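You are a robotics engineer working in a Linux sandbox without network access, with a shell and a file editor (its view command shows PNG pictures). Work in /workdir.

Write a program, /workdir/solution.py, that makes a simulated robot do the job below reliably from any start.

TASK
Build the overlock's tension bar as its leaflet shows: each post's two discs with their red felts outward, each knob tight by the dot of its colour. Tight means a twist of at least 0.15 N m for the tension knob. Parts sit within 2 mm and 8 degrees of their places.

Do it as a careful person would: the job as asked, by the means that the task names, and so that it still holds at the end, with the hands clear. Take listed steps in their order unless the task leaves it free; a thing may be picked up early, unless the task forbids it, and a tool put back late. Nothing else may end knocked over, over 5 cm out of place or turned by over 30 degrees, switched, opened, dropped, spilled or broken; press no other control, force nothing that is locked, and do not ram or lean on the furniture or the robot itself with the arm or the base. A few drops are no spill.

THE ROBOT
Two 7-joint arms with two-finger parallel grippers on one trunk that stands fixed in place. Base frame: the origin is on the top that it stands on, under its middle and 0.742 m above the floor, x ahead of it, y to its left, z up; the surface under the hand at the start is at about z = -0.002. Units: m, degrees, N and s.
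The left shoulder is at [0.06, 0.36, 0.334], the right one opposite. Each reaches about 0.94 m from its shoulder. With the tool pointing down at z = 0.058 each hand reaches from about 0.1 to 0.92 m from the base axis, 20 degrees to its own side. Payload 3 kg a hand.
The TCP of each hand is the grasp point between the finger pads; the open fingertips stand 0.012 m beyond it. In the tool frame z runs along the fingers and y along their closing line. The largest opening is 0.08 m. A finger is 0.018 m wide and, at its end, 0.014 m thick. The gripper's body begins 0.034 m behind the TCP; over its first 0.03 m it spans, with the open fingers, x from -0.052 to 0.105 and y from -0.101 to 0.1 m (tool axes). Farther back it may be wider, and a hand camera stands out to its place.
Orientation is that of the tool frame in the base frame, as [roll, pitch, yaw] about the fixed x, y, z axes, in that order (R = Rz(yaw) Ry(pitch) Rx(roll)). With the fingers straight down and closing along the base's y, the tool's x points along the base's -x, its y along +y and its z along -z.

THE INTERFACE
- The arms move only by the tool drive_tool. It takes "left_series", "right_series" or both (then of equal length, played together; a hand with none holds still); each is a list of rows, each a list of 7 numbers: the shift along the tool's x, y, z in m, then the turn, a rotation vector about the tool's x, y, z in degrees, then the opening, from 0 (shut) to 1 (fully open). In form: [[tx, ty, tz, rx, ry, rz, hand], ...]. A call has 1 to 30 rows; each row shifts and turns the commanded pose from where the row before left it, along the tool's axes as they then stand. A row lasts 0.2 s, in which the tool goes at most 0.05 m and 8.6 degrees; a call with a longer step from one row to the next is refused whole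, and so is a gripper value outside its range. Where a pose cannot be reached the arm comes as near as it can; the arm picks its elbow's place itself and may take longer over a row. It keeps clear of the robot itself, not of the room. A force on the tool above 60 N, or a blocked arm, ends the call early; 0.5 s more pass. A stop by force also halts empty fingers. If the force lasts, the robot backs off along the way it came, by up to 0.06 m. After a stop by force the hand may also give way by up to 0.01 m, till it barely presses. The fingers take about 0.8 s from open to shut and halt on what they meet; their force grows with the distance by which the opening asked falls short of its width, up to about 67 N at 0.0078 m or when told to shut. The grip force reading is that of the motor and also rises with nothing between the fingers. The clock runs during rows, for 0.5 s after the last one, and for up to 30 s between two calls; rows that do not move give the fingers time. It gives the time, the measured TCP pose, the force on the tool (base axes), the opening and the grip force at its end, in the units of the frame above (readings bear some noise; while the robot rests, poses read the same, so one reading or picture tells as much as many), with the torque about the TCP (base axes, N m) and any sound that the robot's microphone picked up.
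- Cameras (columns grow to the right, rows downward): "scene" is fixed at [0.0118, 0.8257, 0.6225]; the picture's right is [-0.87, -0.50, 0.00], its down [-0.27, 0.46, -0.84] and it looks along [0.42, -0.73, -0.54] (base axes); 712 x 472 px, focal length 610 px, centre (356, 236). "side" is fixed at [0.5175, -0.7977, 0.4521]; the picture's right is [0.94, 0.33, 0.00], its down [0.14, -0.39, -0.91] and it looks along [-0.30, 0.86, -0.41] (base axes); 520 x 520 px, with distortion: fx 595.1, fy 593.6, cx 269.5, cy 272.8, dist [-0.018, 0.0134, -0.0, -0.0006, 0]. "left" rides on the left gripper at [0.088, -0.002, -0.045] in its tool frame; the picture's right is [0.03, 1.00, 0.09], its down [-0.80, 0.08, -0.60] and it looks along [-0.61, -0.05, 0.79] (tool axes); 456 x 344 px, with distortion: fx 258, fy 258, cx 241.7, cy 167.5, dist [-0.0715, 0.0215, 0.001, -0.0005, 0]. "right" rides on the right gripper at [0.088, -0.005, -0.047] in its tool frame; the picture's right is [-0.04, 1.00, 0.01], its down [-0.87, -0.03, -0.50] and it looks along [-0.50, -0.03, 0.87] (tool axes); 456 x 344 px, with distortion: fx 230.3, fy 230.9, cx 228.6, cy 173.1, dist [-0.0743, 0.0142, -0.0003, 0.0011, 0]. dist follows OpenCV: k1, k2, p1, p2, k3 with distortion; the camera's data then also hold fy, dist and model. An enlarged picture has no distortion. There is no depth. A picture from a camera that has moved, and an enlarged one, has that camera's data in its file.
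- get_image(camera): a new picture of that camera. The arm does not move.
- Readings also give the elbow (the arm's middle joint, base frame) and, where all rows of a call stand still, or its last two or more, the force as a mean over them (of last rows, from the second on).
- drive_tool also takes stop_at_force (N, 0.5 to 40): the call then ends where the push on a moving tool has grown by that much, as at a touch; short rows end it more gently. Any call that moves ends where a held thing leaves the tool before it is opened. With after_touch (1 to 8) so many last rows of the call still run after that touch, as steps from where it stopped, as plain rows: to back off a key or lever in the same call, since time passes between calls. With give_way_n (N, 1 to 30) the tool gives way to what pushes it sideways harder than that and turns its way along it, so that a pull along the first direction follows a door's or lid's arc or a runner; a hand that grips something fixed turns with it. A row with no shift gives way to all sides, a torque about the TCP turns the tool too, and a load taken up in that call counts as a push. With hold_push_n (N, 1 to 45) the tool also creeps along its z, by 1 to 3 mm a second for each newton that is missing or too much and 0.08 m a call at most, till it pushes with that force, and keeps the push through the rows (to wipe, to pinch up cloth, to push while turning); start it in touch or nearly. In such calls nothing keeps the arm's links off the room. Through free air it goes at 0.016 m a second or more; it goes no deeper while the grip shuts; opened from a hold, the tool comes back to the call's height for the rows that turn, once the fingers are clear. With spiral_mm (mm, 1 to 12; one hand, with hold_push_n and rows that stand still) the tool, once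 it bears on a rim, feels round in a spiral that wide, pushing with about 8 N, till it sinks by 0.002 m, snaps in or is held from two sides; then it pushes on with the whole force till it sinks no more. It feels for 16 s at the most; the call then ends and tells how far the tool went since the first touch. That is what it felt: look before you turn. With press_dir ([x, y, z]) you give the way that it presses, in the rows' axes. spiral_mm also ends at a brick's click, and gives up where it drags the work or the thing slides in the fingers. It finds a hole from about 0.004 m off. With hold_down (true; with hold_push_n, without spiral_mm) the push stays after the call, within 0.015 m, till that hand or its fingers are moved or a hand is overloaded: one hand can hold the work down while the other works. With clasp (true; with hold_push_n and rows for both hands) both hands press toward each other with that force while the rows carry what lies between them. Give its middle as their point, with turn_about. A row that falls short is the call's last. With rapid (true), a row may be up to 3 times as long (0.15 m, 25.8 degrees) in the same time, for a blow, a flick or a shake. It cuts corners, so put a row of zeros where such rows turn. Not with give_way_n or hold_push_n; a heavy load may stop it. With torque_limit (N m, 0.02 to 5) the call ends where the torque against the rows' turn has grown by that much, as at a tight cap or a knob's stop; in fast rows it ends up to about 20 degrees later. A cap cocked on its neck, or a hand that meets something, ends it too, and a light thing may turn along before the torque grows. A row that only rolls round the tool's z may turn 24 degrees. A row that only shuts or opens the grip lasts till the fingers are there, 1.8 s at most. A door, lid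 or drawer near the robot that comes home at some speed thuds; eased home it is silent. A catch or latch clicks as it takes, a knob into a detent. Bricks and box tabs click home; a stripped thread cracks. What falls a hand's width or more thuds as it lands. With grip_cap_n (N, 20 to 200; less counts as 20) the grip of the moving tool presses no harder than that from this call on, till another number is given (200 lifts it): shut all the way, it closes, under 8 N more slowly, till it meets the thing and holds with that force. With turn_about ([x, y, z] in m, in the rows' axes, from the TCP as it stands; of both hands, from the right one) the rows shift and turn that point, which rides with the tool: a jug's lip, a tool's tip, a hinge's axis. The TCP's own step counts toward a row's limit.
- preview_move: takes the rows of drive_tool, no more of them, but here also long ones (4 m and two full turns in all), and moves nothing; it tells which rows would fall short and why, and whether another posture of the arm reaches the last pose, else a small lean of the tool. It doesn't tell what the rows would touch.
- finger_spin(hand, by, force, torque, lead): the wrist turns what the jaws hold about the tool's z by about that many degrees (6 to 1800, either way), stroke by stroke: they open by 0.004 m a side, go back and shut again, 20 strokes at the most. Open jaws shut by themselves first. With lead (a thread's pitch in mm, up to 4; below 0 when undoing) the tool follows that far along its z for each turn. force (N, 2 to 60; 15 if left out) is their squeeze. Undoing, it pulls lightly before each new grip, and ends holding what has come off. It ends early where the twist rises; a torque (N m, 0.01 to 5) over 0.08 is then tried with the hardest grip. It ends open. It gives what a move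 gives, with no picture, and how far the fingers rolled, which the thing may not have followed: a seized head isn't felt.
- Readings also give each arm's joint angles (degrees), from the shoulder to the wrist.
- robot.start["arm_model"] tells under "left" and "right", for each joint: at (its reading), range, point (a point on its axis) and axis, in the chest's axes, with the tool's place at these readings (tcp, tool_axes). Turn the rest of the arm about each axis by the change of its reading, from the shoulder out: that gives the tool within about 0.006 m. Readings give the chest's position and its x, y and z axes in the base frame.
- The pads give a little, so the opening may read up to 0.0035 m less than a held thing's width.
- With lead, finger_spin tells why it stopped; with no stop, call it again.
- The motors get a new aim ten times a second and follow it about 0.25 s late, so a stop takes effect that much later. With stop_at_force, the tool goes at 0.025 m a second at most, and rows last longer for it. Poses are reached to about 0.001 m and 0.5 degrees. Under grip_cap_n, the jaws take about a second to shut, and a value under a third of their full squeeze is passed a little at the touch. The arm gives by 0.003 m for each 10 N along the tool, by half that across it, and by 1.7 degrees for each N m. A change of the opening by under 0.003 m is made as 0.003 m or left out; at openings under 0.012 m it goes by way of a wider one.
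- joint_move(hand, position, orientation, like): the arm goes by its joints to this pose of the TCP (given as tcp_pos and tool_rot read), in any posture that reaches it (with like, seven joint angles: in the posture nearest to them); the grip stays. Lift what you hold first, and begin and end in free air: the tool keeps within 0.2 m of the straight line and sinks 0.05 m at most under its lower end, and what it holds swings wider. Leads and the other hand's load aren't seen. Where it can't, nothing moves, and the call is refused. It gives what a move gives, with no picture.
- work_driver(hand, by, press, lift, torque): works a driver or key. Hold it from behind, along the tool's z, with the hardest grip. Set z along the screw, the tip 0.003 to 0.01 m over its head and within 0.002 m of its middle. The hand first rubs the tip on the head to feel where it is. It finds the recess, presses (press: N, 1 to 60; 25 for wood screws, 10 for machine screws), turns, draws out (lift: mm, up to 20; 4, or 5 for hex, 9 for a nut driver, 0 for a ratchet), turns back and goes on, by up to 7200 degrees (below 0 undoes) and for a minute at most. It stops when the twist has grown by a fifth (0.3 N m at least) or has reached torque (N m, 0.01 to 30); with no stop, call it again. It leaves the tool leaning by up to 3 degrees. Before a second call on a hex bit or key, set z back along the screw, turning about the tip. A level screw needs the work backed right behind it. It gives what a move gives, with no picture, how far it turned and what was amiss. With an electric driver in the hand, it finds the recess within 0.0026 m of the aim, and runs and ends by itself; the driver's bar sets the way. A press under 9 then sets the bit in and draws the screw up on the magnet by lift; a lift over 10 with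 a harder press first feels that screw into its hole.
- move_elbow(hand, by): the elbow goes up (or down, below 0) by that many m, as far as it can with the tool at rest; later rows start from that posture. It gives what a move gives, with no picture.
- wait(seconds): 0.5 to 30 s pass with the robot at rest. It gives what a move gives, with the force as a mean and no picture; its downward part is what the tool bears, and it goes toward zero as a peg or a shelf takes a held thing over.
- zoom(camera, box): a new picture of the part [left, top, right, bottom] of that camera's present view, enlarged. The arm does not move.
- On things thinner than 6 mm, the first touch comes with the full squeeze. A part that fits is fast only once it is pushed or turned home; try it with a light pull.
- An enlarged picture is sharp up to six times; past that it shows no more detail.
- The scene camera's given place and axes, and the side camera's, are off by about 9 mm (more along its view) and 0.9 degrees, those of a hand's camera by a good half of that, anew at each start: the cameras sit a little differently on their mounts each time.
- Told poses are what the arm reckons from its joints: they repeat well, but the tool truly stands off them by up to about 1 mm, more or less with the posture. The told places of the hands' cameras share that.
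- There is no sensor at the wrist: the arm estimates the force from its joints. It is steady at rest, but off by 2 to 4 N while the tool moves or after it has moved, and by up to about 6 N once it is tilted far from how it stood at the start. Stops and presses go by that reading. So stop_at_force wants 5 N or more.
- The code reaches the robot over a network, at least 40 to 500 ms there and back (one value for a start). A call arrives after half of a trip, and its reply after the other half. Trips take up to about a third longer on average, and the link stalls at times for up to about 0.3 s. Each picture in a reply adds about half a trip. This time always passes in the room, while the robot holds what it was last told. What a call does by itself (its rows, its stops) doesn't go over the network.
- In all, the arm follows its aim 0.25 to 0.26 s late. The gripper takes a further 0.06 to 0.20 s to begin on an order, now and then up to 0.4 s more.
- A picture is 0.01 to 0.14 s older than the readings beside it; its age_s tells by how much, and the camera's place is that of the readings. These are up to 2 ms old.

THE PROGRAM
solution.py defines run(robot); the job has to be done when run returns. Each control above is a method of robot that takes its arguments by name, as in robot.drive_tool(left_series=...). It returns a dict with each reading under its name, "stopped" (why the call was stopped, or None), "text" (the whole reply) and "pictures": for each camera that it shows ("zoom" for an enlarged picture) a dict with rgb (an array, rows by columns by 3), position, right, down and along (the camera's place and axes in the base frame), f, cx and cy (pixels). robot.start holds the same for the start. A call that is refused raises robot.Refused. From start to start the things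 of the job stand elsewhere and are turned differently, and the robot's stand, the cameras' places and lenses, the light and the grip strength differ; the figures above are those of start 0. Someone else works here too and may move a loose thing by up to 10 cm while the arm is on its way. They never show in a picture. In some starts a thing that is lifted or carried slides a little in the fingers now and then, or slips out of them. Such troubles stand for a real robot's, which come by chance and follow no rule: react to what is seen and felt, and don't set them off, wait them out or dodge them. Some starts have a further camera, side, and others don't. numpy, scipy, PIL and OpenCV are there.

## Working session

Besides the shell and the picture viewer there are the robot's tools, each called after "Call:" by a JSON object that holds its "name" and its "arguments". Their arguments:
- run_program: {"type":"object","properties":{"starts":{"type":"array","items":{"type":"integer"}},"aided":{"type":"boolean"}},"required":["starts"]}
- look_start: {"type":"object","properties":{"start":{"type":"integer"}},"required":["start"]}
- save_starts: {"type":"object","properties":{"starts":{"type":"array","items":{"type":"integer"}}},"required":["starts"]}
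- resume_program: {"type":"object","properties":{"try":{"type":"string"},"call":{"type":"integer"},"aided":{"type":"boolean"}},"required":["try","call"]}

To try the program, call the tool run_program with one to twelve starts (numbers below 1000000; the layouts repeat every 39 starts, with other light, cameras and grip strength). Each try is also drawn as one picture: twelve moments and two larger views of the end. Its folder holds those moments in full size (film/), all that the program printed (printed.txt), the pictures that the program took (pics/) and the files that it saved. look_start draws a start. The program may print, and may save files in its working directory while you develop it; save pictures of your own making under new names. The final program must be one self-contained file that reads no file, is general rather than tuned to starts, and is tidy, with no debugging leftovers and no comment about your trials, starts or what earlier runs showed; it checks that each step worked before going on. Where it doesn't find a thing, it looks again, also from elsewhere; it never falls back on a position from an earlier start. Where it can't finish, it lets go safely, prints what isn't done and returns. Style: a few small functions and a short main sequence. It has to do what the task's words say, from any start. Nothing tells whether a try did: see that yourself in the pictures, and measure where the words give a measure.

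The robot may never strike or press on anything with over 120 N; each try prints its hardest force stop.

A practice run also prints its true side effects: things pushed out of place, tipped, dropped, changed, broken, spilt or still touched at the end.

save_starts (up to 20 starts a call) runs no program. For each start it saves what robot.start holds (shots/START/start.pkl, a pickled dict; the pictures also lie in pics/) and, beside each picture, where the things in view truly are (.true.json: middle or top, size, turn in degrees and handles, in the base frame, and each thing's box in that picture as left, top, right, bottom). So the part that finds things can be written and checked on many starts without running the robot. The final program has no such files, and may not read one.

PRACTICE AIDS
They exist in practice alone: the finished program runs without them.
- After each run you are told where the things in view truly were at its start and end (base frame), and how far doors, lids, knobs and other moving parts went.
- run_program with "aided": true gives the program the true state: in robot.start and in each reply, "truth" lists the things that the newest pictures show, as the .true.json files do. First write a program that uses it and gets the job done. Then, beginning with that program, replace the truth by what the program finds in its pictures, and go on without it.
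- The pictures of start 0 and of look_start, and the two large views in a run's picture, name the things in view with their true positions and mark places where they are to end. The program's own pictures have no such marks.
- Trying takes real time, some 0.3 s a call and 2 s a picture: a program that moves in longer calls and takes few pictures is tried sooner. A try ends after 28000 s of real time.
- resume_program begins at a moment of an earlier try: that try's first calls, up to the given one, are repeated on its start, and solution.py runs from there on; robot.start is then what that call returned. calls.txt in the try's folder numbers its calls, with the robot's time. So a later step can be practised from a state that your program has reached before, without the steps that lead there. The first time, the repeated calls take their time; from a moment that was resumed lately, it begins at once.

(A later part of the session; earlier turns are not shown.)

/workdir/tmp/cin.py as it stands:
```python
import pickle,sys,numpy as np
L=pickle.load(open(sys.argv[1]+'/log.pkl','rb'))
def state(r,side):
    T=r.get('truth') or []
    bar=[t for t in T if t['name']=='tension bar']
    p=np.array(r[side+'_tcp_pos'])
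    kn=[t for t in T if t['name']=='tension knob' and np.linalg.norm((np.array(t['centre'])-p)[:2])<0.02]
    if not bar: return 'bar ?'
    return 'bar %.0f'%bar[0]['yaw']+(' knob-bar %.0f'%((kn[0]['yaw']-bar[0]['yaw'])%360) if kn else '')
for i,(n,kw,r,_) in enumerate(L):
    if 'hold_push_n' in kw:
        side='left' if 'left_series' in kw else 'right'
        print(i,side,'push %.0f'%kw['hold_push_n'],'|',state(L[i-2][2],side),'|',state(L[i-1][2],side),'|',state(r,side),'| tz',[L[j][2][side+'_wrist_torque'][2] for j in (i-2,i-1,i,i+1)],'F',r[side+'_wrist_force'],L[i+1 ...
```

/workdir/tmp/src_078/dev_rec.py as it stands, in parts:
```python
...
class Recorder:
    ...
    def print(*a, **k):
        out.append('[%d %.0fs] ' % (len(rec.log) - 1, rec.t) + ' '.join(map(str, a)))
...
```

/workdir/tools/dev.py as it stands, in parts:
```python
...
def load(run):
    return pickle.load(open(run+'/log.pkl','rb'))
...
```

Call:
{"name": "run_program", "arguments": {"starts": [2033,2042,2047,2036,2029,2037,2048,2031], "aided": true}}

```text
start 2033: the program ran to its end; ended at 1833 s after 872 calls; force stops 0; side effects: none; picture: runs/078_start2033/film.png
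truly, at the start (base frame, m): tension bar middle [0.332, 0.037, 0.021], turned -103.0 degrees; tension disc middle [0.252, 0.414, 0.009], turned -72.0 degrees; tension disc middle [0.334, 0.453, 0.009], turned -64.0 degrees; needle spring middle [0.518, -0.069, -0.002], turned -149.0 degrees; tension disc middle [0.356, 0.406, 0.009], turned -81.0 degrees; tension disc middle [0.275, 0.367, 0.009], turned -71.0 degrees; needle spring middle [0.474, -0.283, 0.006], turned 101.0 degrees; tension disc middle [0.297, 0.32, 0.009], turned -73.0 degrees; tension disc middle [0.378, 0.358, 0.009], turned 110.0 degrees; looper spring middle [0.343, -0.3, 0.006], turned 76.0 degrees; tension disc middle [0.401, 0.312, 0.009], turned -70.0 degrees; tension disc middle [0.319, 0.273, 0.009], turned 133.0 degrees; looper spring middle [0.433, -0.146, 0.006], turned -114.0 degrees; tension knob middle [0.515, -0.201, 0.008], turned 3.0 degrees; tension knob middle [0.404, -0.197, 0.008], turned 178.0 degrees; tension knob middle [0.444, -0.228, 0.008], turned 63.0 degrees
truly, at the end (base frame, m): tension bar middle [0.328, 0.035, 0.021], turned -145.0 degrees; tension disc middle [0.406, 0.086, 0.022], turned 59.0 degrees; tension disc middle [0.355, 0.051, 0.026], turned 57.0 degrees; needle spring middle [0.355, 0.05, 0.036], turned -33.0 degrees; tension disc middle [0.253, -0.02, 0.022], turned 163.0 degrees; tension disc middle [0.406, 0.086, 0.026], turned -67.0 degrees; needle spring middle [0.406, 0.086, 0.036], turned 167.0 degrees; tension disc middle [0.355, 0.051, 0.022], turned -79.0 degrees; tension disc middle [0.253, -0.02, 0.026], turned -77.0 degrees; looper spring middle [0.253, -0.02, 0.036], turned -54.0 degrees; tension disc middle [0.305, 0.015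, 0.022], turned -77.0 degrees; tension disc middle [0.305, 0.015, 0.026], turned 145.0 degrees; looper spring middle [0.305, 0.015, 0.036], turned -78.0 degrees; tension knob middle [0.406, 0.086, 0.054], turned -155.0 degrees; tension knob middle [0.355, 0.051, 0.054], turned -53.0 degrees; tension knob middle [0.304, 0.015, 0.054], turned -151.0 degrees
real 3338 s [872 1833s] DONE

start 2042: the program ran to its end; ended at 1818 s after 917 calls; force stops 0; side effects: none; picture: runs/078_start2042/film.png
truly, at the start (base frame, m): tension bar middle [0.217, -0.094, 0.028], turned -179.0 degrees; tension disc middle [0.203, 0.346, 0.017], turned 71.0 degrees; tension disc middle [0.293, 0.343, 0.017], turned -81.0 degrees; needle spring middle [0.168, -0.209, 0.014], turned -138.0 degrees; tension disc middle [0.291, 0.291, 0.017], turned -107.0 degrees; tension disc middle [0.201, 0.294, 0.017], turned -103.0 degrees; needle spring middle [0.197, -0.232, 0.014], turned -74.0 degrees; tension disc middle [0.199, 0.242, 0.017], turned 77.0 degrees; tension disc middle [0.289, 0.239, 0.017], turned -64.0 degrees; looper spring middle [0.321, -0.187, 0.014], turned 151.0 degrees; tension disc middle [0.288, 0.187, 0.017], turned -96.0 degrees; tension disc middle [0.197, 0.19, 0.017], turned -95.0 degrees; looper spring middle [0.297, -0.25, 0.014], turned 11.0 degrees; tension knob middle [0.356, -0.23, 0.015], turned 40.0 degrees; tension knob middle [0.282, -0.213, 0.015], turned -133.0 degrees; tension knob middle [0.309, -0.349, 0.015], turned 134.0 degrees
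truly, at the end (base frame, m): tension bar middle [0.22, -0.109, 0.028], turned 170.0 degrees; tension disc middle [0.188, -0.107, 0.03], turned -179.0 degrees; tension disc middle [0.25, -0.117, 0.034], turned 13.0 degrees; needle spring middle [0.25, -0.117, 0.044], turned -122.0 degrees; tension disc middle [0.311, -0.128, 0.03], turned -148.0 degrees; tension disc middle [0.127, -0.097, 0.034], turned -136.0 degrees; needle spring middle [0.311, -0.128, 0.044], turned -8.0 degrees; tension disc middle [0.25, -0.117, 0.03], turned 67.0 degrees; tension disc middle [0.311, -0.128, 0.034], turned -106.0 degrees; looper spring middle [0.188, -0.107, 0.044], turned 147.0 degrees; tension disc middle [0.127, -0.097, 0.03], turned -121.0 degrees; tension disc middle [0.188, -0.107, 0.034], turned 47.0 degrees; looper spring middle [0.127, -0.097, 0.044], turned -137.0 degrees; tension knob middle [0.311, -0.128, 0.061], turned 175.0 degrees; tension knob middle [0.25, -0.117, 0.061], turned -9.0 degrees; tension knob middle [0.189, -0.107, 0.061], turned -121.0 degrees
real 3282 s [917 1818s] DONE

start 2047: the program ran to its end; ended at 1944 s after 885 calls; force stops 0; side effects: none; picture: runs/078_start2047/film.png
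truly, at the start (base frame, m): tension bar middle [0.25, 0.023, 0.021], turned 71.0 degrees; tension disc middle [0.24, 0.398, 0.01], turned -77.0 degrees; tension disc middle [0.33, 0.393, 0.01], turned 73.0 degrees; needle spring middle [0.271, -0.256, 0.007], turned 81.0 degrees; tension disc middle [0.327, 0.34, 0.01], turned 70.0 degrees; tension disc middle [0.236, 0.346, 0.01], turned -109.0 degrees; needle spring middle [0.184, -0.283, 0.007], turned -88.0 degrees; tension disc middle [0.234, 0.294, 0.01], turned 96.0 degrees; tension disc middle [0.324, 0.288, 0.01], turned 74.0 degrees; looper spring middle [0.219, -0.163, 0.007], turned -17.0 degrees; tension disc middle [0.321, 0.236, 0.01], turned 93.0 degrees; tension disc middle [0.231, 0.242, 0.01], turned 67.0 degrees; looper spring middle [0.161, -0.149, -0.001], turned -91.0 degrees; tension knob middle [0.323, -0.281, 0.008], turned 26.0 degrees; tension knob middle [0.339, -0.244, 0.008], turned -46.0 degrees; tension knob middle [0.295, -0.378, 0.004], turned 68.0 degrees
truly, at the end (base frame, m): tension bar middle [0.246, 0.026, 0.021], turned 50.0 degrees; tension disc middle [0.304, 0.099, 0.023], turned 28.0 degrees; tension disc middle [0.304, 0.099, 0.027], turned 118.0 degrees; needle spring middle [0.184, -0.043, 0.037], turned -19.0 degrees; tension disc middle [0.264, 0.052, 0.023], turned 89.0 degrees; tension disc middle [0.264, 0.052, 0.027], turned -135.0 degrees; needle spring middle [0.224, 0.005, 0.037], turned -155.0 degrees; tension disc middle [0.224, 0.004, 0.023], turned 102.0 degrees; tension disc middle [0.223, 0.005, 0.027], turned 94.0 degrees; looper spring middle [0.304, 0.099, 0.037], turned 56.0 degrees; tension disc middle [0.184, -0.043, 0.023], turned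 129.0 degrees; tension disc middle [0.184, -0.043, 0.027], turned 72.0 degrees; looper spring middle [0.264, 0.052, 0.037], turned 27.0 degrees; tension knob middle [0.183, -0.043, 0.054], turned -137.0 degrees; tension knob middle [0.224, 0.004, 0.054], turned -163.0 degrees; tension knob middle [0.264, 0.052, 0.054], turned 73.0 degrees
real 3330 s [885 1944s] DONE

start 2036: the program ran to its end; ended at 2098 s after 1110 calls; force stops 0; side effects: none; picture: runs/078_start2036/film.png
truly, at the start (base frame, m): tension bar middle [0.211, 0.11, 0.027], turned -82.0 degrees; tension disc middle [0.216, 0.483, 0.015], turned 68.0 degrees; tension disc middle [0.303, 0.465, 0.015], turned -105.0 degrees; needle spring middle [0.264, -0.286, 0.012], turned -75.0 degrees; tension disc middle [0.293, 0.414, 0.015], turned 83.0 degrees; tension disc middle [0.205, 0.432, 0.015], turned 94.0 degrees; needle spring middle [0.361, -0.248, 0.012], turned 161.0 degrees; tension disc middle [0.194, 0.381, 0.015], turned -110.0 degrees; tension disc middle [0.282, 0.363, 0.015], turned 83.0 degrees; looper spring middle [0.263, -0.204, 0.012], turned 105.0 degrees; tension disc middle [0.271, 0.311, 0.015], turned -128.0 degrees; tension disc middle [0.183, 0.33, 0.015], turned 69.0 degrees; looper spring middle [0.258, -0.143, 0.012], turned 63.0 degrees; tension knob middle [0.435, -0.24, 0.014], turned 141.0 degrees; tension knob middle [0.441, -0.097, 0.006], turned -89.0 degrees; tension knob middle [0.424, -0.284, 0.014], turned 87.0 degrees
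truly, at the end (base frame, m): tension bar middle [0.21, 0.102, 0.027], turned -84.0 degrees; tension disc middle [0.202, 0.194, 0.028], turned 30.0 degrees; tension disc middle [0.224, 0.01, 0.032], turned -150.0 degrees; needle spring middle [0.21, 0.133, 0.042], turned -106.0 degrees; tension disc middle [0.21, 0.133, 0.028], turned 60.0 degrees; tension disc middle [0.203, 0.194, 0.032], turned 101.0 degrees; needle spring middle [0.203, 0.194, 0.042], turned -56.0 degrees; tension disc middle [0.216, 0.072, 0.028], turned -139.0 degrees; tension disc middle [0.21, 0.133, 0.032], turned 150.0 degrees; looper spring middle [0.216, 0.072, 0.042], turned 71.0 degrees; tension disc middle [0.223, 0.01, 0.028], turned -61.0 degrees; tension disc middle [0.216, 0.072, 0.032], turned 81.0 degrees; looper spring middle [0.224, 0.01, 0.042], turned 10.0 degrees; tension knob middle [0.203, 0.194, 0.06], turned -132.0 degrees; tension knob middle [0.21, 0.133, 0.06], turned 171.0 degrees; tension knob middle [0.216, 0.071, 0.06], turned -34.0 degrees
real 3852 s [1110 2098s] DONE

start 2029: the program ran to its end; ended at 1606 s after 801 calls; force stops 0; side effects: none; picture: runs/078_start2029/film.png
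truly, at the start (base frame, m): tension bar middle [0.357, 0.027, 0.025], turned 19.0 degrees; tension disc middle [0.366, -0.109, 0.014], turned 96.0 degrees; tension disc middle [0.454, -0.086, 0.014], turned -69.0 degrees; needle spring middle [0.373, 0.476, 0.011], turned 123.0 degrees; tension disc middle [0.468, -0.137, 0.014], turned 79.0 degrees; tension disc middle [0.38, -0.159, 0.014], turned 97.0 degrees; needle spring middle [0.263, 0.34, 0.011], turned 11.0 degrees; tension disc middle [0.393, -0.209, 0.014], turned -78.0 degrees; tension disc middle [0.481, -0.187, 0.014], turned 88.0 degrees; looper spring middle [0.238, 0.312, 0.011], turned 134.0 degrees; tension disc middle [0.494, -0.237, 0.014], turned -60.0 degrees; tension disc middle [0.406, -0.259, 0.014], turned -85.0 degrees; looper spring middle [0.373, -0.315, 0.003], turned 39.0 degrees; tension knob middle [0.317, 0.403, 0.013], turned -24.0 degrees; tension knob middle [0.428, -0.082, 0.013], turned 36.0 degrees; tension knob middle [0.413, 0.309, 0.013], turned 106.0 degrees
truly, at the end (base frame, m): tension bar middle [0.353, 0.026, 0.025], turned 17.0 degrees; tension disc middle [0.323, 0.019, 0.027], turned 114.0 degrees; tension disc middle [0.442, 0.055, 0.031], turned 40.0 degrees; needle spring middle [0.322, 0.02, 0.041], turned 49.0 degrees; tension disc middle [0.262, 0.002, 0.027], turned 110.0 degrees; tension disc middle [0.323, 0.02, 0.031], turned 130.0 degrees; needle spring middle [0.262, 0.001, 0.041], turned -61.0 degrees; tension disc middle [0.442, 0.055, 0.027], turned -20.0 degrees; tension disc middle [0.382, 0.037, 0.031], turned 132.0 degrees; looper spring middle [0.441, 0.055, 0.041], turned 105.0 degrees; tension disc middle [0.382, 0.038, 0.027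], turned -11.0 degrees; tension disc middle [0.262, 0.001, 0.031], turned -39.0 degrees; looper spring middle [0.382, 0.038, 0.041], turned 84.0 degrees; tension knob middle [0.263, 0.002, 0.058], turned 169.0 degrees; tension knob middle [0.322, 0.02, 0.058], turned 153.0 degrees; tension knob middle [0.382, 0.037, 0.058], turned 116.0 degrees
real 2927 s [801 1606s] DONE

start 2037: the program ran to its end; ended at 1704 s after 831 calls; force stops 0; side effects: none; picture: runs/078_start2037/film.png
truly, at the start (base frame, m): tension bar middle [0.266, 0.019, 0.024], turned -26.0 degrees; tension disc middle [0.292, 0.362, 0.013], turned 102.0 degrees; tension disc middle [0.382, 0.367, 0.013], turned -67.0 degrees; needle spring middle [0.493, -0.298, 0.01], turned -23.0 degrees; tension disc middle [0.385, 0.316, 0.013], turned 107.0 degrees; tension disc middle [0.296, 0.31, 0.013], turned -61.0 degrees; needle spring middle [0.35, -0.19, 0.01], turned 29.0 degrees; tension disc middle [0.299, 0.258, 0.013], turned -79.0 degrees; tension disc middle [0.389, 0.264, 0.013], turned 107.0 degrees; looper spring middle [0.407, -0.17, 0.01], turned 35.0 degrees; tension disc middle [0.392, 0.212, 0.013], turned 93.0 degrees; tension disc middle [0.303, 0.206, 0.013], turned -99.0 degrees; looper spring middle [0.333, -0.259, 0.01], turned 165.0 degrees; tension knob middle [0.449, -0.17, 0.011], turned -34.0 degrees; tension knob middle [0.452, -0.304, 0.011], turned 145.0 degrees; tension knob middle [0.479, -0.221, 0.011], turned -42.0 degrees
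truly, at the end (base frame, m): tension bar middle [0.265, 0.019, 0.024], turned -26.0 degrees; tension disc middle [0.35, -0.019, 0.026], turned -164.0 degrees; tension disc middle [0.35, -0.019, 0.03], turned -152.0 degrees; needle spring middle [0.238, 0.035, 0.04], turned 11.0 degrees; tension disc middle [0.238, 0.034, 0.026], turned 22.0 degrees; tension disc middle [0.238, 0.035, 0.03], turned -115.0 degrees; needle spring middle [0.182, 0.061, 0.04], turned 18.0 degrees; tension disc middle [0.182, 0.061, 0.026], turned -139.0 degrees; tension disc middle [0.294, 0.007, 0.03], turned 21.0 degrees; looper spring middle [0.294, 0.007, 0.04], turned 49.0 degrees; tension disc middle [0.294, 0.008, 0.026], turned 23.0 degrees; tension disc middle [0.182, 0.062, 0.03], turned -138.0 degrees; looper spring middle [0.35, -0.019, 0.04], turned 155.0 degrees; tension knob middle [0.183, 0.062, 0.057], turned 61.0 degrees; tension knob middle [0.238, 0.035, 0.057], turned -118.0 degrees; tension knob middle [0.294, 0.008, 0.057], turned 76.0 degrees
real 3128 s [831 1704s] DONE

start 2048: the program ran to its end; ended at 1941 s after 902 calls; force stops 0; side effects: none; picture: runs/078_start2048/film.png
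truly, at the start (base frame, m): tension bar middle [0.301, 0.006, 0.022], turned 34.0 degrees; tension disc middle [0.303, -0.175, 0.011], turned -90.0 degrees; tension disc middle [0.393, -0.174, 0.011], turned -101.0 degrees; needle spring middle [0.258, -0.391, 0.0], turned 113.0 degrees; tension disc middle [0.393, -0.227, 0.011], turned 94.0 degrees; tension disc middle [0.303, -0.227, 0.011], turned 76.0 degrees; needle spring middle [0.283, 0.304, 0.008], turned 66.0 degrees; tension disc middle [0.303, -0.28, 0.011], turned 74.0 degrees; tension disc middle [0.394, -0.279, 0.011], turned -103.0 degrees; looper spring middle [0.378, 0.276, 0.008], turned 11.0 degrees; tension disc middle [0.395, -0.331, 0.011], turned 81.0 degrees; tension disc middle [0.304, -0.331, 0.011], turned 81.0 degrees; looper spring middle [0.311, 0.357, 0.008], turned 25.0 degrees; tension knob middle [0.362, 0.186, 0.009], turned -14.0 degrees; tension knob middle [0.437, 0.239, 0.009], turned 89.0 degrees; tension knob middle [0.416, 0.278, 0.009], turned -83.0 degrees
truly, at the end (base frame, m): tension bar middle [0.295, 0.007, 0.022], turned 32.0 degrees; tension disc middle [0.215, -0.04, 0.024], turned -36.0 degrees; tension disc middle [0.373, 0.058, 0.028], turned -52.0 degrees; needle spring middle [0.268, -0.007, 0.038], turned 55.0 degrees; tension disc middle [0.373, 0.058, 0.024], turned 147.0 degrees; tension disc middle [0.216, -0.04, 0.028], turned 124.0 degrees; needle spring middle [0.215, -0.04, 0.038], turned 67.0 degrees; tension disc middle [0.268, -0.007, 0.024], turned 145.0 degrees; tension disc middle [0.32, 0.026, 0.028], turned -34.0 degrees; looper spring middle [0.372, 0.059, 0.038], turned -5.0 degrees; tension disc middle [0.321, 0.026, 0.024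], turned 57.0 degrees; tension disc middle [0.268, -0.007, 0.028], turned 138.0 degrees; looper spring middle [0.32, 0.026, 0.038], turned 26.0 degrees; tension knob middle [0.215, -0.04, 0.055], turned 95.0 degrees; tension knob middle [0.268, -0.007, 0.055], turned 166.0 degrees; tension knob middle [0.32, 0.026, 0.055], turned -51.0 degrees
real 3293 s [902 1941s] DONE

start 2031: the program ran to its end; ended at 1883 s after 906 calls; force stops 0; side effects: none; picture: runs/078_start2031/film.png
truly, at the start (base frame, m): tension bar middle [0.25, 0.09, 0.028], turned 6.0 degrees; tension disc middle [0.352, -0.217, 0.016], turned -91.0 degrees; tension disc middle [0.442, -0.222, 0.016], turned -83.0 degrees; needle spring middle [0.226, 0.269, 0.013], turned -43.0 degrees; tension disc middle [0.439, -0.274, 0.016], turned -99.0 degrees; tension disc middle [0.349, -0.269, 0.016], turned -101.0 degrees; needle spring middle [0.347, 0.314, 0.013], turned -96.0 degrees; tension disc middle [0.346, -0.321, 0.016], turned 85.0 degrees; tension disc middle [0.436, -0.326, 0.016], turned -109.0 degrees; looper spring middle [0.372, 0.178, 0.013], turned -53.0 degrees; tension disc middle [0.433, -0.377, 0.016], turned 90.0 degrees; tension disc middle [0.343, -0.373, 0.016], turned 107.0 degrees; looper spring middle [0.3, -0.418, 0.005], turned 57.0 degrees; tension knob middle [0.409, 0.23, 0.015], turned 148.0 degrees; tension knob middle [0.348, 0.223, 0.015], turned 23.0 degrees; tension knob middle [0.292, 0.281, 0.015], turned 51.0 degrees
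truly, at the end (base frame, m): tension bar middle [0.249, 0.087, 0.028], turned 7.0 degrees; tension disc middle [0.157, 0.079, 0.029], turned -81.0 degrees; tension disc middle [0.34, 0.102, 0.033], turned -31.0 degrees; needle spring middle [0.218, 0.087, 0.043], turned -62.0 degrees; tension disc middle [0.279, 0.094, 0.029], turned -61.0 degrees; tension disc middle [0.218, 0.087, 0.033], turned -167.0 degrees; needle spring middle [0.156, 0.078, 0.043], turned -120.0 degrees; tension disc middle [0.218, 0.086, 0.029], turned 48.0 degrees; tension disc middle [0.279, 0.094, 0.033], turned -59.0 degrees; looper spring middle [0.28, 0.094, 0.043], turned -60.0 degrees; tension disc middle [0.341, 0.102, 0.029], turned 142.0 degrees; tension disc middle [0.156, 0.079, 0.033], turned -5.0 degrees; looper spring middle [0.341, 0.102, 0.043], turned -24.0 degrees; tension knob middle [0.156, 0.079, 0.06], turned -127.0 degrees; tension knob middle [0.218, 0.086, 0.06], turned 85.0 degrees; tension knob middle [0.279, 0.094, 0.06], turned 113.0 degrees
real 3449 s [906 1883s] DONE
```

```bash
cd /workdir && cp tmp/final_v5.py solution.py; for s in 2033 2042 2047 2036 2029 2037 2048 2031; do echo == $s; grep -E "TIGHTEN|cinch|HELD|ALONE|no way|tightening|stop:.*(limit|reach)" runs/078_start$s/out.txt | cut -c1-90 | tr '\n' ';' | sed 's/HELD[^;]*;/HELD;/g; s/\[[0-9]* [0-9]*s\] *//g; s/TIGHTEN/\nTIGHTEN/g'; echo; done
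```

```text
== 2033

TIGHTEN 0;cinch right 27.1 twist 0.20;HELD;cinch left 26.9 twist 0.46;
TIGHTEN 1;cinch right 27.0 twist 0.23;ALONE;cinch right 26.8 twist 0.06;cinch right 26.7 twist 0.26;cinch right 27.0 twist 0.20;cinch right 26.7 twist 0.28;
TIGHTEN 2;cinch right 27.4 twist 0.27;HELD;cinch right 27.2 twist 0.32;
TIGHTEN 3;cinch left 26.3 twist 0.13;HELD;cinch right 27.2 twist 0.50;
== 2042

TIGHTEN 0;stop: out of reach [311.1 -90.2  65. ] [ -15.    75.2   76.3  126.7  -86.1  ;cinch left 41.4 twist 0.32;HELD;cinch right 41.0 twist 0.50;
TIGHTEN 1;cinch left 41.0 twist 0.37;ALONE;cinch left 41.3 twist 0.43;
TIGHTEN 2;cinch left 41.3 twist 0.31;HELD;cinch left 40.8 twist 0.45;
TIGHTEN 3;tightening the blue knob: it got away from the fingers;
TIGHTEN 3;tightening the blue knob: the bar is no longer where it was;
TIGHTEN 3;cinch left 40.7 twist 0.51;HELD;cinch left 41.1 twist 0.31;
== 2047

TIGHTEN 0;cinch left 52.1 twist 0.25;HELD;cinch right 52.3 twist 0.43;
TIGHTEN 1;tightening the red knob: it got away from the fingers;
TIGHTEN 1;cinch left 52.1 twist 0.26;HELD;cinch right 52.2 twist 0.31;
TIGHTEN 2;tightening the green knob: it got away from the fingers;
TIGHTEN 2;cinch right 52.3 twist 0.41;ALONE;cinch right 52.0 twist 0.46;
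TIGHTEN 3;cinch right 52.5 twist 0.23;HELD;cinch left 52.2 twist 0.52;
== 2036

TIGHTEN 0;cinch right 20.7 twist 0.22;ALONE;cinch right 21.1 twist 0.33;
TIGHTEN 1;cinch right 21.6 twist 0.30;ALONE;cinch right 21.5 twist 0.39;
TIGHTEN 2;cinch right 21.6 twist 0.34;ALONE;cinch right 20.4 twist 0.26;cinch right 21.4 twist 0.18;cinch right 21.1 twist 0.23;cinch right 20.5 twist 0.18;tightening the green knob: it is not tight yet;
TIGHTEN 2;cinch right 21.1 twist 0.34;ALONE;cinch right 21.3 twist 0.07;cinch right 20.9 twist 0.18;cinch right 20.6 twist 0.18;cinch right 20.7 twist 0.16;tightening the green knob: it is not tight yet;
TIGHTEN 2;cinch right 21.0 twist 0.21;ALONE;cinch right 21.0 twist 0.03;cinch right 21.1 twist 0.06;cinch right 21.3 twist 0.05;cinch right 21.4 twist 0.01;tightening the green knob: it is not tight yet;
TIGHTEN 2;cinch right 21.1 twist 0.20;ALONE;cinch right 20.6 twist 0.41;
TIGHTEN 3;cinch right 20.9 twist 0.13;ALONE;cinch right 21.0 twist 0.26;cinch right 20.9 twist 0.16;cinch right 21.0 twist 0.28;
== 2029

TIGHTEN 0;cinch left 28.8 twist 0.27;HELD;cinch right 28.6 twist 0.41;
TIGHTEN 1;cinch right 28.6 twist 0.43;ALONE;cinch right 28.8 twist 0.22;cinch right 29.2 twist 0.14;cinch right 29.0 twist 0.19;cinch right 29.3 twist 0.22;
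TIGHTEN 2;cinch right 29.1 twist 0.38;HELD;cinch left 29.1 twist 0.57;
TIGHTEN 3;cinch right 28.8 twist 0.39;HELD;cinch left 28.8 twist 0.58;
== 2037

TIGHTEN 0;cinch right 25.5 twist 0.26;HELD;cinch left 25.6 twist 0.24;cinch left 25.0 twist 0.26;cinch left 25.2 twist 0.28;
TIGHTEN 1;cinch right 25.4 twist 0.21;HELD;cinch left 24.7 twist 0.31;
TIGHTEN 2;cinch right 24.8 twist 0.35;HELD;cinch left 25.2 twist 0.56;
TIGHTEN 3;cinch left 25.3 twist 0.31;HELD;cinch right 25.5 twist 0.34;
== 2048

TIGHTEN 0;cinch left 26.9 twist 0.37;HELD;cinch right 26.9 twist 0.43;
TIGHTEN 1;cinch left 26.1 twist 0.39;HELD;cinch right 27.5 twist 0.38;
TIGHTEN 2;cinch right 27.2 twist 0.40;ALONE;cinch right 26.8 twist 0.02;cinch right 26.7 twist 0.07;cinch right 26.7 twist 0.08;cinch right 27.0 twist 0.01;tightening the green knob: it is not tight yet;
TIGHTEN 2;cinch right 26.8 twist 0.28;ALONE;cinch right 26.8 twist 0.31;
TIGHTEN 3;cinch right 26.8 twist 0.35;HELD;cinch left 26.9 twist 0.42;
== 2031

TIGHTEN 0;cinch right 23.3 twist 0.32;HELD;cinch right 23.2 twist 0.39;
TIGHTEN 1;cinch right 23.0 twist 0.36;HELD;cinch right 22.9 twist 0.45;
TIGHTEN 2;cinch right 23.0 twist 0.43;ALONE;cinch right 22.8 twist 0.19;cinch right 22.9 twist 0.10;cinch right 23.4 twist 0.20;cinch right 23.3 twist 0.14;tightening the green knob: it is not tight yet;
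TIGHTEN 2;cinch right 22.9 twist 0.48;ALONE;cinch right 23.3 twist 0.47;
TIGHTEN 3;cinch right 22.9 twist 0.29;HELD;cinch left 23.1 twist 0.19;cinch left 22.8 twist 0.27;cinch left 23.2 twist 0.15;cinch left 22.8 twist 0.23;
```

```bash
cd /workdir && for s in 2033 2047 2042; do echo == $s; python tmp/cin.py runs/078_start$s | cut -c1-200; done
```

```text
== 2033
572 right push 8 | bar -105 knob-bar 2 | bar -105 knob-bar 1 | bar -109 knob-bar 354 | tz [0.09, 0.15, 0.42, 0.22] F [-1.9, -2.8, 8.8] [-1.0, -1.6, -0.2] dz 0.2
593 left push 8 | bar -108 knob-bar 354 | bar -108 knob-bar 354 | bar -109 knob-bar 350 | tz [-0.07, -0.1, 0.37, -0.09] F [0.3, -1.1, 8.3] [0.0, 0.5, -1.9] dz -0.2
655 right push 8 | bar -116 knob-bar 107 | bar -116 knob-bar 107 | bar -116 knob-bar 96 | tz [-0.01, -0.09, 0.32, 0.09] F [1.1, -5.5, 9.3] [1.0, -4.0, 0.6] dz 0.0
676 right push 8 | bar -116 knob-bar 96 | bar -116 knob-bar 96 | bar -119 knob-bar 95 | tz [0.08, 0.01, 0.19, 0.13] F [-2.1, -1.5, 7.2] [0.1, -1.7, 0.3] dz 0.2
681 right push 8 | bar -119 knob-bar 95 | bar -119 knob-bar 95 | bar -119 knob-bar 94 | tz [0.09, 0.02, 0.36, 0.1] F [0.8, -1.5, 9.4] [0.5, -2.7, 1.0] dz 0.2
686 right push 8 | bar -119 knob-bar 94 | bar -119 knob-bar 94 | bar -127 knob-bar 95 | tz [0.11, 0.06, 0.22, 0.02] F [0.3, -2.5, 7.1] [-0.1, -2.5, -0.8] dz -0.1
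691 right push 8 | bar -127 knob-bar 95 | bar -127 knob-bar 95 | bar -135 knob-bar 92 | tz [-0.09, -0.22, 0.21, -0.07] F [-0.7, -2.9, 9.3] [-0.1, -2.5, 0.5] dz 0.0
764 right push 8 | bar -136 knob-bar 15 | bar -136 knob-bar 15 | bar -136 knob-bar 4 | tz [-0.08, -0.06, 0.19, -0.08] F [3.4, -1.4, 6.4] [3.2, -0.9, -1.8] dz 0.0
786 right push 8 | bar -136 knob-bar 4 | bar -136 knob-bar 4 | bar -137 knob-bar 354 | tz [0.02, 0.04, 0.39, 0.07] F [-2.9, -4.1, 6.0] [0.2, -2.3, 0.7] dz 0.1
845 left push 8 | bar -139 | bar -139 | bar -145 | tz [-0.15, -0.14, 0.07, -0.06] F [1.2, -0.6, 8.7] [0.1, -0.4, -0.2] dz -0.1
866 right push 8 | bar -145 | bar -145 | bar -145 | tz [0.08, 0.12, 0.58, 0.08] F [-1.3, 0.3, 9.9] [1.3, -1.5, 1.6] dz 0.0
== 2047
559 left push 15 | bar 69 knob-bar 192 | bar 69 knob-bar 192 | bar 69 knob-bar 182 | tz [-0.07, -0.09, 0.15, -0.1] F [-0.7, 2.9, 13.3] [-1.7, 0.9, -0.9] dz -0.2
580 right push 16 | bar 68 knob-bar 182 | bar 68 knob-bar 182 | bar 68 knob-bar 171 | tz [-0.01, 0.04, 0.48, 0.05] F [-3.2, -1.8, 17.5] [-0.1, -0.4, 1.2] dz -0.2
660 left push 16 | bar 59 knob-bar 169 | bar 59 knob-bar 169 | bar 59 knob-bar 158 | tz [0.03, 0.06, 0.17, -0.09] F [-1.6, 1.7, 14.0] [-1.5, 0.1, 0.8] dz -0.4
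682 right push 16 | bar 59 knob-bar 158 | bar 59 knob-bar 157 | bar 59 knob-bar 146 | tz [0.01, -0.01, 0.35, 0.04] F [-1.9, -3.9, 16.3] [-0.5, -1.3, 1.0] dz 0.0
765 right push 16 | bar 59 knob-bar 38 | bar 59 knob-bar 38 | bar 59 knob-bar 27 | tz [0.03, 0.08, 0.39, -0.02] F [-2.6, -1.3, 14.9] [-0.9, 0.7, -0.2] dz 0.0
787 right push 16 | bar 59 knob-bar 27 | bar 59 knob-bar 27 | bar 52 knob-bar 23 | tz [0.17, 0.21, 0.52, 0.06] F [-1.0, 0.4, 14.2] [-0.1, -0.6, 1.3] dz -0.1
857 right push 15 | bar 50 | bar 50 | bar 49 | tz [0.0, 0.02, 0.26, 0.03] F [-2.8, -3.2, 14.6] [-1.3, -1.8, 0.8] dz 0.0
879 left push 16 | bar 50 | bar 49 | bar 48 | tz [0.1, 0.08, 0.47, -0.05] F [-3.2, 0.2, 20.7] [-0.9, 0.4, 0.7] dz 0.1
== 2042
602 left push 12 | bar -178 knob-bar 26 | bar -178 knob-bar 26 | bar -178 knob-bar 15 | tz [0.0, 0.06, 0.37, 0.05] F [-3.7, -2.7, 12.4] [-1.0, -3.8, -0.5] dz -0.2
623 right push 12 | bar -178 knob-bar 15 | bar -178 knob-bar 14 | bar -178 knob-bar 3 | tz [0.24, 0.45, 0.68, 0.18] F [0.2, -3.2, 11.0] [0.3, -0.4, -1.1] dz -0.1
682 left push 12 | bar -179 knob-bar 197 | bar -179 knob-bar 197 | bar -179 knob-bar 186 | tz [-0.15, -0.17, 0.45, 0.08] F [-4.6, -0.7, 12.5] [-1.4, -1.9, -0.6] dz 0.2
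703 left push 12 | bar -179 knob-bar 186 | bar -179 knob-bar 186 | bar -179 knob-bar 180 | tz [0.22, 0.16, 0.46, 0.03] F [-0.7, -0.7, 12.3] [-0.5, -1.1, 0.0] dz -0.1
762 left push 12 | bar 167 knob-bar 90 | bar 167 knob-bar 90 | bar 167 knob-bar 79 | tz [0.13, 0.1, 0.43, 0.12] F [-0.4, 2.2, 13.0] [0.5, -2.3, -1.1] dz 0.0
784 left push 12 | bar 167 knob-bar 79 | bar 166 knob-bar 80 | bar 166 knob-bar 69 | tz [0.08, 0.23, 0.53, 0.08] F [-2.4, 3.3, 13.1] [-0.9, -2.8, 0.1] dz -0.2
889 left push 12 | bar 171 | bar 171 | bar 171 | tz [-0.05, 0.0, 0.46, -0.05] F [-2.5, -1.1, 10.2] [-1.4, -1.8, 0.6] dz 0.0
910 left push 12 | bar 171 | bar 170 | bar 170 | tz [0.02, -0.07, 0.25, -0.06] F [-2.3, -3.9, 7.8] [-1.3, -2.5, 0.5] dz -0.2
```

```bash
cd /workdir && for s in 2048 2036 2031; do echo == $s; python tmp/cin.py runs/078_start$s | cut -c1-200; done; python - <<'E'
import pickle,glob,re,collections
c=collections.Counter()
for d in sorted(glob.glob('runs/078_*')):
    L=pickle.load(open(d+'/log.pkl','rb'))
    for i,(n,kw,r,_) in enumerate(L):
        for l in r.get('text','').split('\n'):
            if 'sound' in l.lower() or 'crack' in l.lower() or 'heard' in l.lower(): c[(d[-4:],n,l[:80])]+=1
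print(c)
E
```

```text
== 2048
526 left push 8 | bar 32 knob-bar 77 | bar 32 knob-bar 77 | bar 32 knob-bar 66 | tz [0.21, 0.17, 0.65, 0.28] F [-2.3, 3.9, 7.6] [-0.3, 1.2, 0.4] dz 0.0
547 right push 8 | bar 32 knob-bar 66 | bar 32 knob-bar 66 | bar 32 knob-bar 62 | tz [0.15, 0.13, 0.62, 0.19] F [-0.1, -1.5, 9.8] [-0.4, 0.8, 2.3] dz 0.0
609 left push 8 | bar 32 knob-bar 147 | bar 32 knob-bar 147 | bar 32 knob-bar 138 | tz [0.13, 0.13, 0.66, 0.27] F [-2.3, 2.9, 9.4] [0.8, 0.8, 0.0] dz 0.0
631 right push 8 | bar 32 knob-bar 138 | bar 32 knob-bar 138 | bar 32 knob-bar 133 | tz [-0.03, -0.07, 0.36, -0.02] F [-1.8, 2.0, 7.0] [1.5, 0.2, 1.4] dz 0.0
736 right push 8 | bar 32 knob-bar 294 | bar 32 knob-bar 294 | bar 32 knob-bar 284 | tz [-0.04, -0.06, 0.32, -0.08] F [2.4, 0.2, 9.4] [0.5, 0.7, 1.5] dz -0.1
757 right push 8 | bar 32 knob-bar 284 | bar 32 knob-bar 284 | bar 32 knob-bar 283 | tz [0.03, 0.12, 0.06, 0.04] F [1.7, -6.0, 7.2] [-0.5, 1.1, 1.9] dz -0.1
762 right push 8 | bar 32 knob-bar 283 | bar 32 knob-bar 283 | bar 32 knob-bar 283 | tz [0.15, 0.14, 0.09, 0.02] F [-1.2, -3.8, 7.9] [-0.3, 1.0, 1.9] dz -0.3
767 right push 8 | bar 32 knob-bar 283 | bar 32 knob-bar 283 | bar 32 knob-bar 283 | tz [0.14, 0.16, 0.1, 0.02] F [-1.5, -0.8, 9.2] [0.1, 1.5, 1.7] dz -0.1
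772 right push 8 | bar 32 knob-bar 283 | bar 32 knob-bar 283 | bar 32 knob-bar 283 | tz [0.0, 0.02, 0.06, 0.05] F [-2.0, 1.0, 6.2] [-0.4, 1.5, 1.1] dz -0.6
796 right push 8 | bar 32 knob-bar 283 | bar 32 knob-bar 283 | bar 32 knob-bar 281 | tz [-0.05, -0.1, 0.3, 0.02] F [3.6, 0.4, 5.7] [-0.1, 0.6, 0.6] dz -0.3
818 right push 8 | bar 32 knob-bar 281 | bar 32 knob-bar 281 | bar 32 knob-bar 277 | tz [0.04, 0.03, 0.38, 0.07] F [2.8, 1.1, 6.8] [1.0, 0.0, 1.6] dz 0.0
875 right push 8 | bar 32 | bar 32 | bar 32 | tz [0.06, 0.03, 0.41, 0.06] F [-0.9, 3.2, 7.8] [-0.9, 0.8, 0.3] dz 0.1
896 left push 8 | bar 32 | bar 32 | bar 32 | tz [0.3, 0.25, 0.65, 0.23] F [-3.8, 5.6, 8.6] [-0.4, 2.7, -0.4] dz -0.1
== 2036
630 right push 6 | bar -83 knob-bar 315 | bar -83 knob-bar 315 | bar -83 knob-bar 312 | tz [-0.05, 0.06, 0.4, 0.18] F [1.3, 1.6, 5.8] [0.1, 1.1, 0.7] dz -0.1
651 right push 6 | bar -83 knob-bar 312 | bar -83 knob-bar 312 | bar -83 knob-bar 311 | tz [0.11, 0.15, 0.51, 0.18] F [3.5, 4.2, 3.8] [0.2, 0.6, 1.0] dz -0.1
726 right push 6 | bar -83 knob-bar 270 | bar -83 knob-bar 270 | bar -83 knob-bar 264 | tz [0.22, 0.22, 0.64, 0.34] F [1.2, -3.0, 7.2] [-0.1, 0.7, 0.5] dz 0.2
747 right push 6 | bar -83 knob-bar 264 | bar -83 knob-bar 264 | bar -83 knob-bar 255 | tz [0.2, 0.15, 0.66, 0.27] F [0.8, -1.1, 7.5] [0.2, 0.7, 1.6] dz 0.2
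807 right push 6 | bar -83 knob-bar 76 | bar -83 knob-bar 76 | bar -83 knob-bar 65 | tz [-0.02, 0.02, 0.48, 0.14] F [-0.7, -1.4, 7.7] [-0.1, 0.4, 1.3] dz -0.1
828 right push 6 | bar -83 knob-bar 65 | bar -83 knob-bar 65 | bar -83 knob-bar 64 | tz [0.16, 0.11, 0.36, 0.1] F [1.1, 1.2, 6.9] [0.0, 1.3, 0.2] dz 0.0
833 right push 6 | bar -83 knob-bar 64 | bar -83 knob-bar 64 | bar -83 knob-bar 64 | tz [0.22, 0.1, 0.25, 0.07] F [1.2, 0.9, 6.5] [-0.8, 0.1, 1.4] dz -0.1
838 right push 6 | bar -83 knob-bar 64 | bar -83 knob-bar 64 | bar -83 knob-bar 64 | tz [0.12, 0.04, 0.26, 0.03] F [0.7, -1.0, 8.2] [0.1, 1.1, 1.4] dz -0.1
843 right push 7 | bar -83 knob-bar 64 | bar -83 knob-bar 64 | bar -83 knob-bar 64 | tz [0.11, 0.07, 0.29, 0.11] F [1.7, 0.5, 6.5] [-0.9, -0.3, 0.8] dz 0.0
867 right push 6 | bar -83 knob-bar 60 | bar -84 knob-bar 60 | bar -84 knob-bar 60 | tz [0.25, 0.33, 0.52, 0.18] F [1.1, 1.3, 5.9] [-0.2, 1.0, 0.3] dz -0.1
889 right push 6 | bar -84 knob-bar 60 | bar -84 knob-bar 60 | bar -84 knob-bar 60 | tz [0.18, 0.34, 0.23, 0.16] F [-0.1, 2.4, 5.7] [-1.2, 0.6, 1.6] dz -0.2
894 right push 6 | bar -84 knob-bar 60 | bar -84 knob-bar 60 | bar -84 knob-bar 60 | tz [0.08, 0.18, 0.35, 0.17] F [1.7, -1.9, 6.1] [-0.3, 0.0, 1.1] dz 0.4
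899 right push 6 | bar -84 knob-bar 60 | bar -84 knob-bar 60 | bar -84 knob-bar 60 | tz [0.04, 0.2, 0.39, 0.21] F [3.7, 0.2, 5.0] [0.0, 1.2, 0.7] dz 0.1
904 right push 6 | bar -84 knob-bar 60 | bar -84 knob-bar 60 | bar -84 knob-bar 60 | tz [0.09, 0.07, 0.07, -0.09] F [-2.6, -1.1, 7.0] [-0.9, 0.6, 0.9] dz -0.1
929 right push 6 | bar -84 knob-bar 58 | bar -84 knob-bar 58 | bar -84 knob-bar 56 | tz [0.16, 0.3, 0.29, 0.08] F [-1.3, 0.2, 8.0] [-0.8, 1.4, 1.1] dz -0.4
951 right push 6 | bar -84 knob-bar 56 | bar -84 knob-bar 56 | bar -84 knob-bar 56 | tz [0.34, 0.39, 0.25, 0.22] F [-0.8, -0.4, 8.8] [-0.7, 1.1, 2.0] dz -0.3
956 right push 6 | bar -84 knob-bar 56 | bar -84 knob-bar 56 | bar -84 knob-bar 56 | tz [0.13, 0.1, 0.23, 0.17] F [0.9, 0.4, 3.5] [0.5, 1.2, 1.4] dz -0.4
961 right push 6 | bar -84 knob-bar 56 | bar -84 knob-bar 56 | bar -84 knob-bar 56 | tz [0.12, 0.12, 0.34, 0.29] F [0.1, -1.0, 5.2] [-0.6, 1.1, 2.2] dz -0.4
966 right push 6 | bar -84 knob-bar 56 | bar -84 knob-bar 56 | bar -84 knob-bar 55 | tz [0.1, 0.11, 0.23, 0.22] F [2.0, 0.7, 6.1] [-0.2, 1.1, 1.3] dz -0.4
991 right push 6 | bar -84 knob-bar 51 | bar -84 knob-bar 51 | bar -84 knob-bar 50 | tz [0.24, 0.27, 0.44, 0.24] F [-1.5, 0.8, 5.7] [0.3, 0.5, -0.1] dz -0.3
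1015 right push 6 | bar -84 knob-bar 50 | bar -84 knob-bar 51 | bar -84 knob-bar 50 | tz [0.19, 0.18, 0.55, 0.14] F [1.0, 1.5, 7.2] [-0.8, 1.3, 1.7] dz -0.4
1075 right push 6 | bar -83 | bar -84 | bar -84 | tz [0.19, 0.12, 0.37, 0.24] F [0.3, -0.5, 6.8] [-0.8, 1.3, 0.4] dz 0.1
1094 right push 6 | bar -84 | bar -84 | bar -84 | tz [0.2, 0.31, 0.49, 0.23] F [0.3, 0.5, 3.4] [-1.1, 0.8, 0.6] dz 0.0
1099 right push 6 | bar -84 | bar -84 | bar -84 | tz [0.21, 0.21, 0.53, 0.37] F [0.5, 0.7, 4.0] [-0.6, 2.2, 0.2] dz 0.0
1104 right push 6 | bar -84 | bar -84 | bar -84 | tz [0.12, 0.14, 0.32, 0.04] F [-0.6, -1.5, 5.3] [-0.1, 0.6, -1.4] dz -0.2
== 2031
535 right push 7 | bar 7 knob-bar 237 | bar 7 knob-bar 237 | bar 7 knob-bar 228 | tz [-0.1, -0.11, 0.19, -0.13] F [0.9, -1.7, 4.9] [-0.1, 0.0, -1.3] dz 0.0
556 right push 7 | bar 7 knob-bar 228 | bar 7 knob-bar 228 | bar 7 knob-bar 225 | tz [0.03, 0.1, 0.29, -0.1] F [-0.8, -3.5, 9.8] [-0.1, 1.5, -1.3] dz -0.1
639 right push 7 | bar 7 knob-bar 93 | bar 7 knob-bar 93 | bar 7 knob-bar 82 | tz [-0.07, -0.04, 0.14, -0.22] F [0.0, -1.1, 5.9] [0.1, 0.8, -0.1] dz 0.0
661 right push 7 | bar 7 knob-bar 82 | bar 7 knob-bar 82 | bar 7 knob-bar 77 | tz [0.04, -0.03, 0.34, -0.11] F [1.9, -3.3, 6.2] [-1.3, 0.8, 0.8] dz -0.4
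719 right push 7 | bar 7 knob-bar 119 | bar 7 knob-bar 119 | bar 7 knob-bar 112 | tz [-0.02, -0.08, 0.23, -0.2] F [2.1, -4.4, 9.1] [-0.7, -0.7, 0.5] dz 0.2
740 right push 7 | bar 7 knob-bar 112 | bar 7 knob-bar 112 | bar 7 knob-bar 112 | tz [-0.05, -0.07, 0.09, -0.1] F [-3.0, -2.1, 7.6] [-2.1, 0.3, 0.3] dz -0.3
745 right push 7 | bar 7 knob-bar 112 | bar 7 knob-bar 112 | bar 7 knob-bar 112 | tz [-0.09, 0.03, 0.03, -0.07] F [-3.2, -1.1, 8.1] [-1.9, -1.3, 1.6] dz -0.1
750 right push 7 | bar 7 knob-bar 112 | bar 7 knob-bar 112 | bar 7 knob-bar 112 | tz [-0.12, -0.14, 0.01, -0.19] F [2.5, -0.2, 7.3] [-1.8, 0.1, 0.5] dz -0.3
755 right push 7 | bar 7 knob-bar 112 | bar 7 knob-bar 112 | bar 7 knob-bar 112 | tz [-0.1, -0.26, 0.02, -0.12] F [0.6, 1.6, 7.8] [-1.2, 0.1, -0.2] dz -0.1
779 right push 7 | bar 7 knob-bar 119 | bar 7 knob-bar 119 | bar 7 knob-bar 109 | tz [-0.07, -0.22, 0.31, -0.17] F [-0.7, -0.5, 6.8] [-1.1, 0.8, 1.7] dz -0.1
801 right push 7 | bar 7 knob-bar 109 | bar 7 knob-bar 109 | bar 7 knob-bar 105 | tz [-0.04, -0.21, 0.32, -0.15] F [-0.8, 0.1, 8.5] [-2.9, 1.1, 1.2] dz -0.1
860 right push 7 | bar 7 | bar 7 | bar 7 | tz [-0.11, 0.0, 0.15, -0.14] F [-2.9, -0.6, 8.2] [-1.7, 2.4, -0.1] dz -0.1
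881 left push 7 | bar 7 | bar 7 | bar 7 | tz [0.1, 0.09, 0.34, 0.15] F [-0.8, 0.4, 5.7] [0.6, 0.2, 1.6] dz -0.1
886 left push 7 | bar 7 | bar 7 | bar 7 | tz [0.05, -0.12, 0.35, 0.08] F [-1.1, 0.1, 6.1] [-0.5, -0.5, 0.3] dz -0.3
891 left push 7 | bar 7 | bar 7 | bar 7 | tz [0.07, 0.22, 0.21, 0.06] F [-0.1, 0.5, 6.2] [0.2, -0.5, -0.2] dz -0.5
896 left push 7 | bar 7 | bar 7 | bar 7 | tz [0.08, -0.05, 0.31, 0.08] F [0.3, 2.8, 5.9] [0.5, 0.8, 0.7] dz -0.4
Counter()
```

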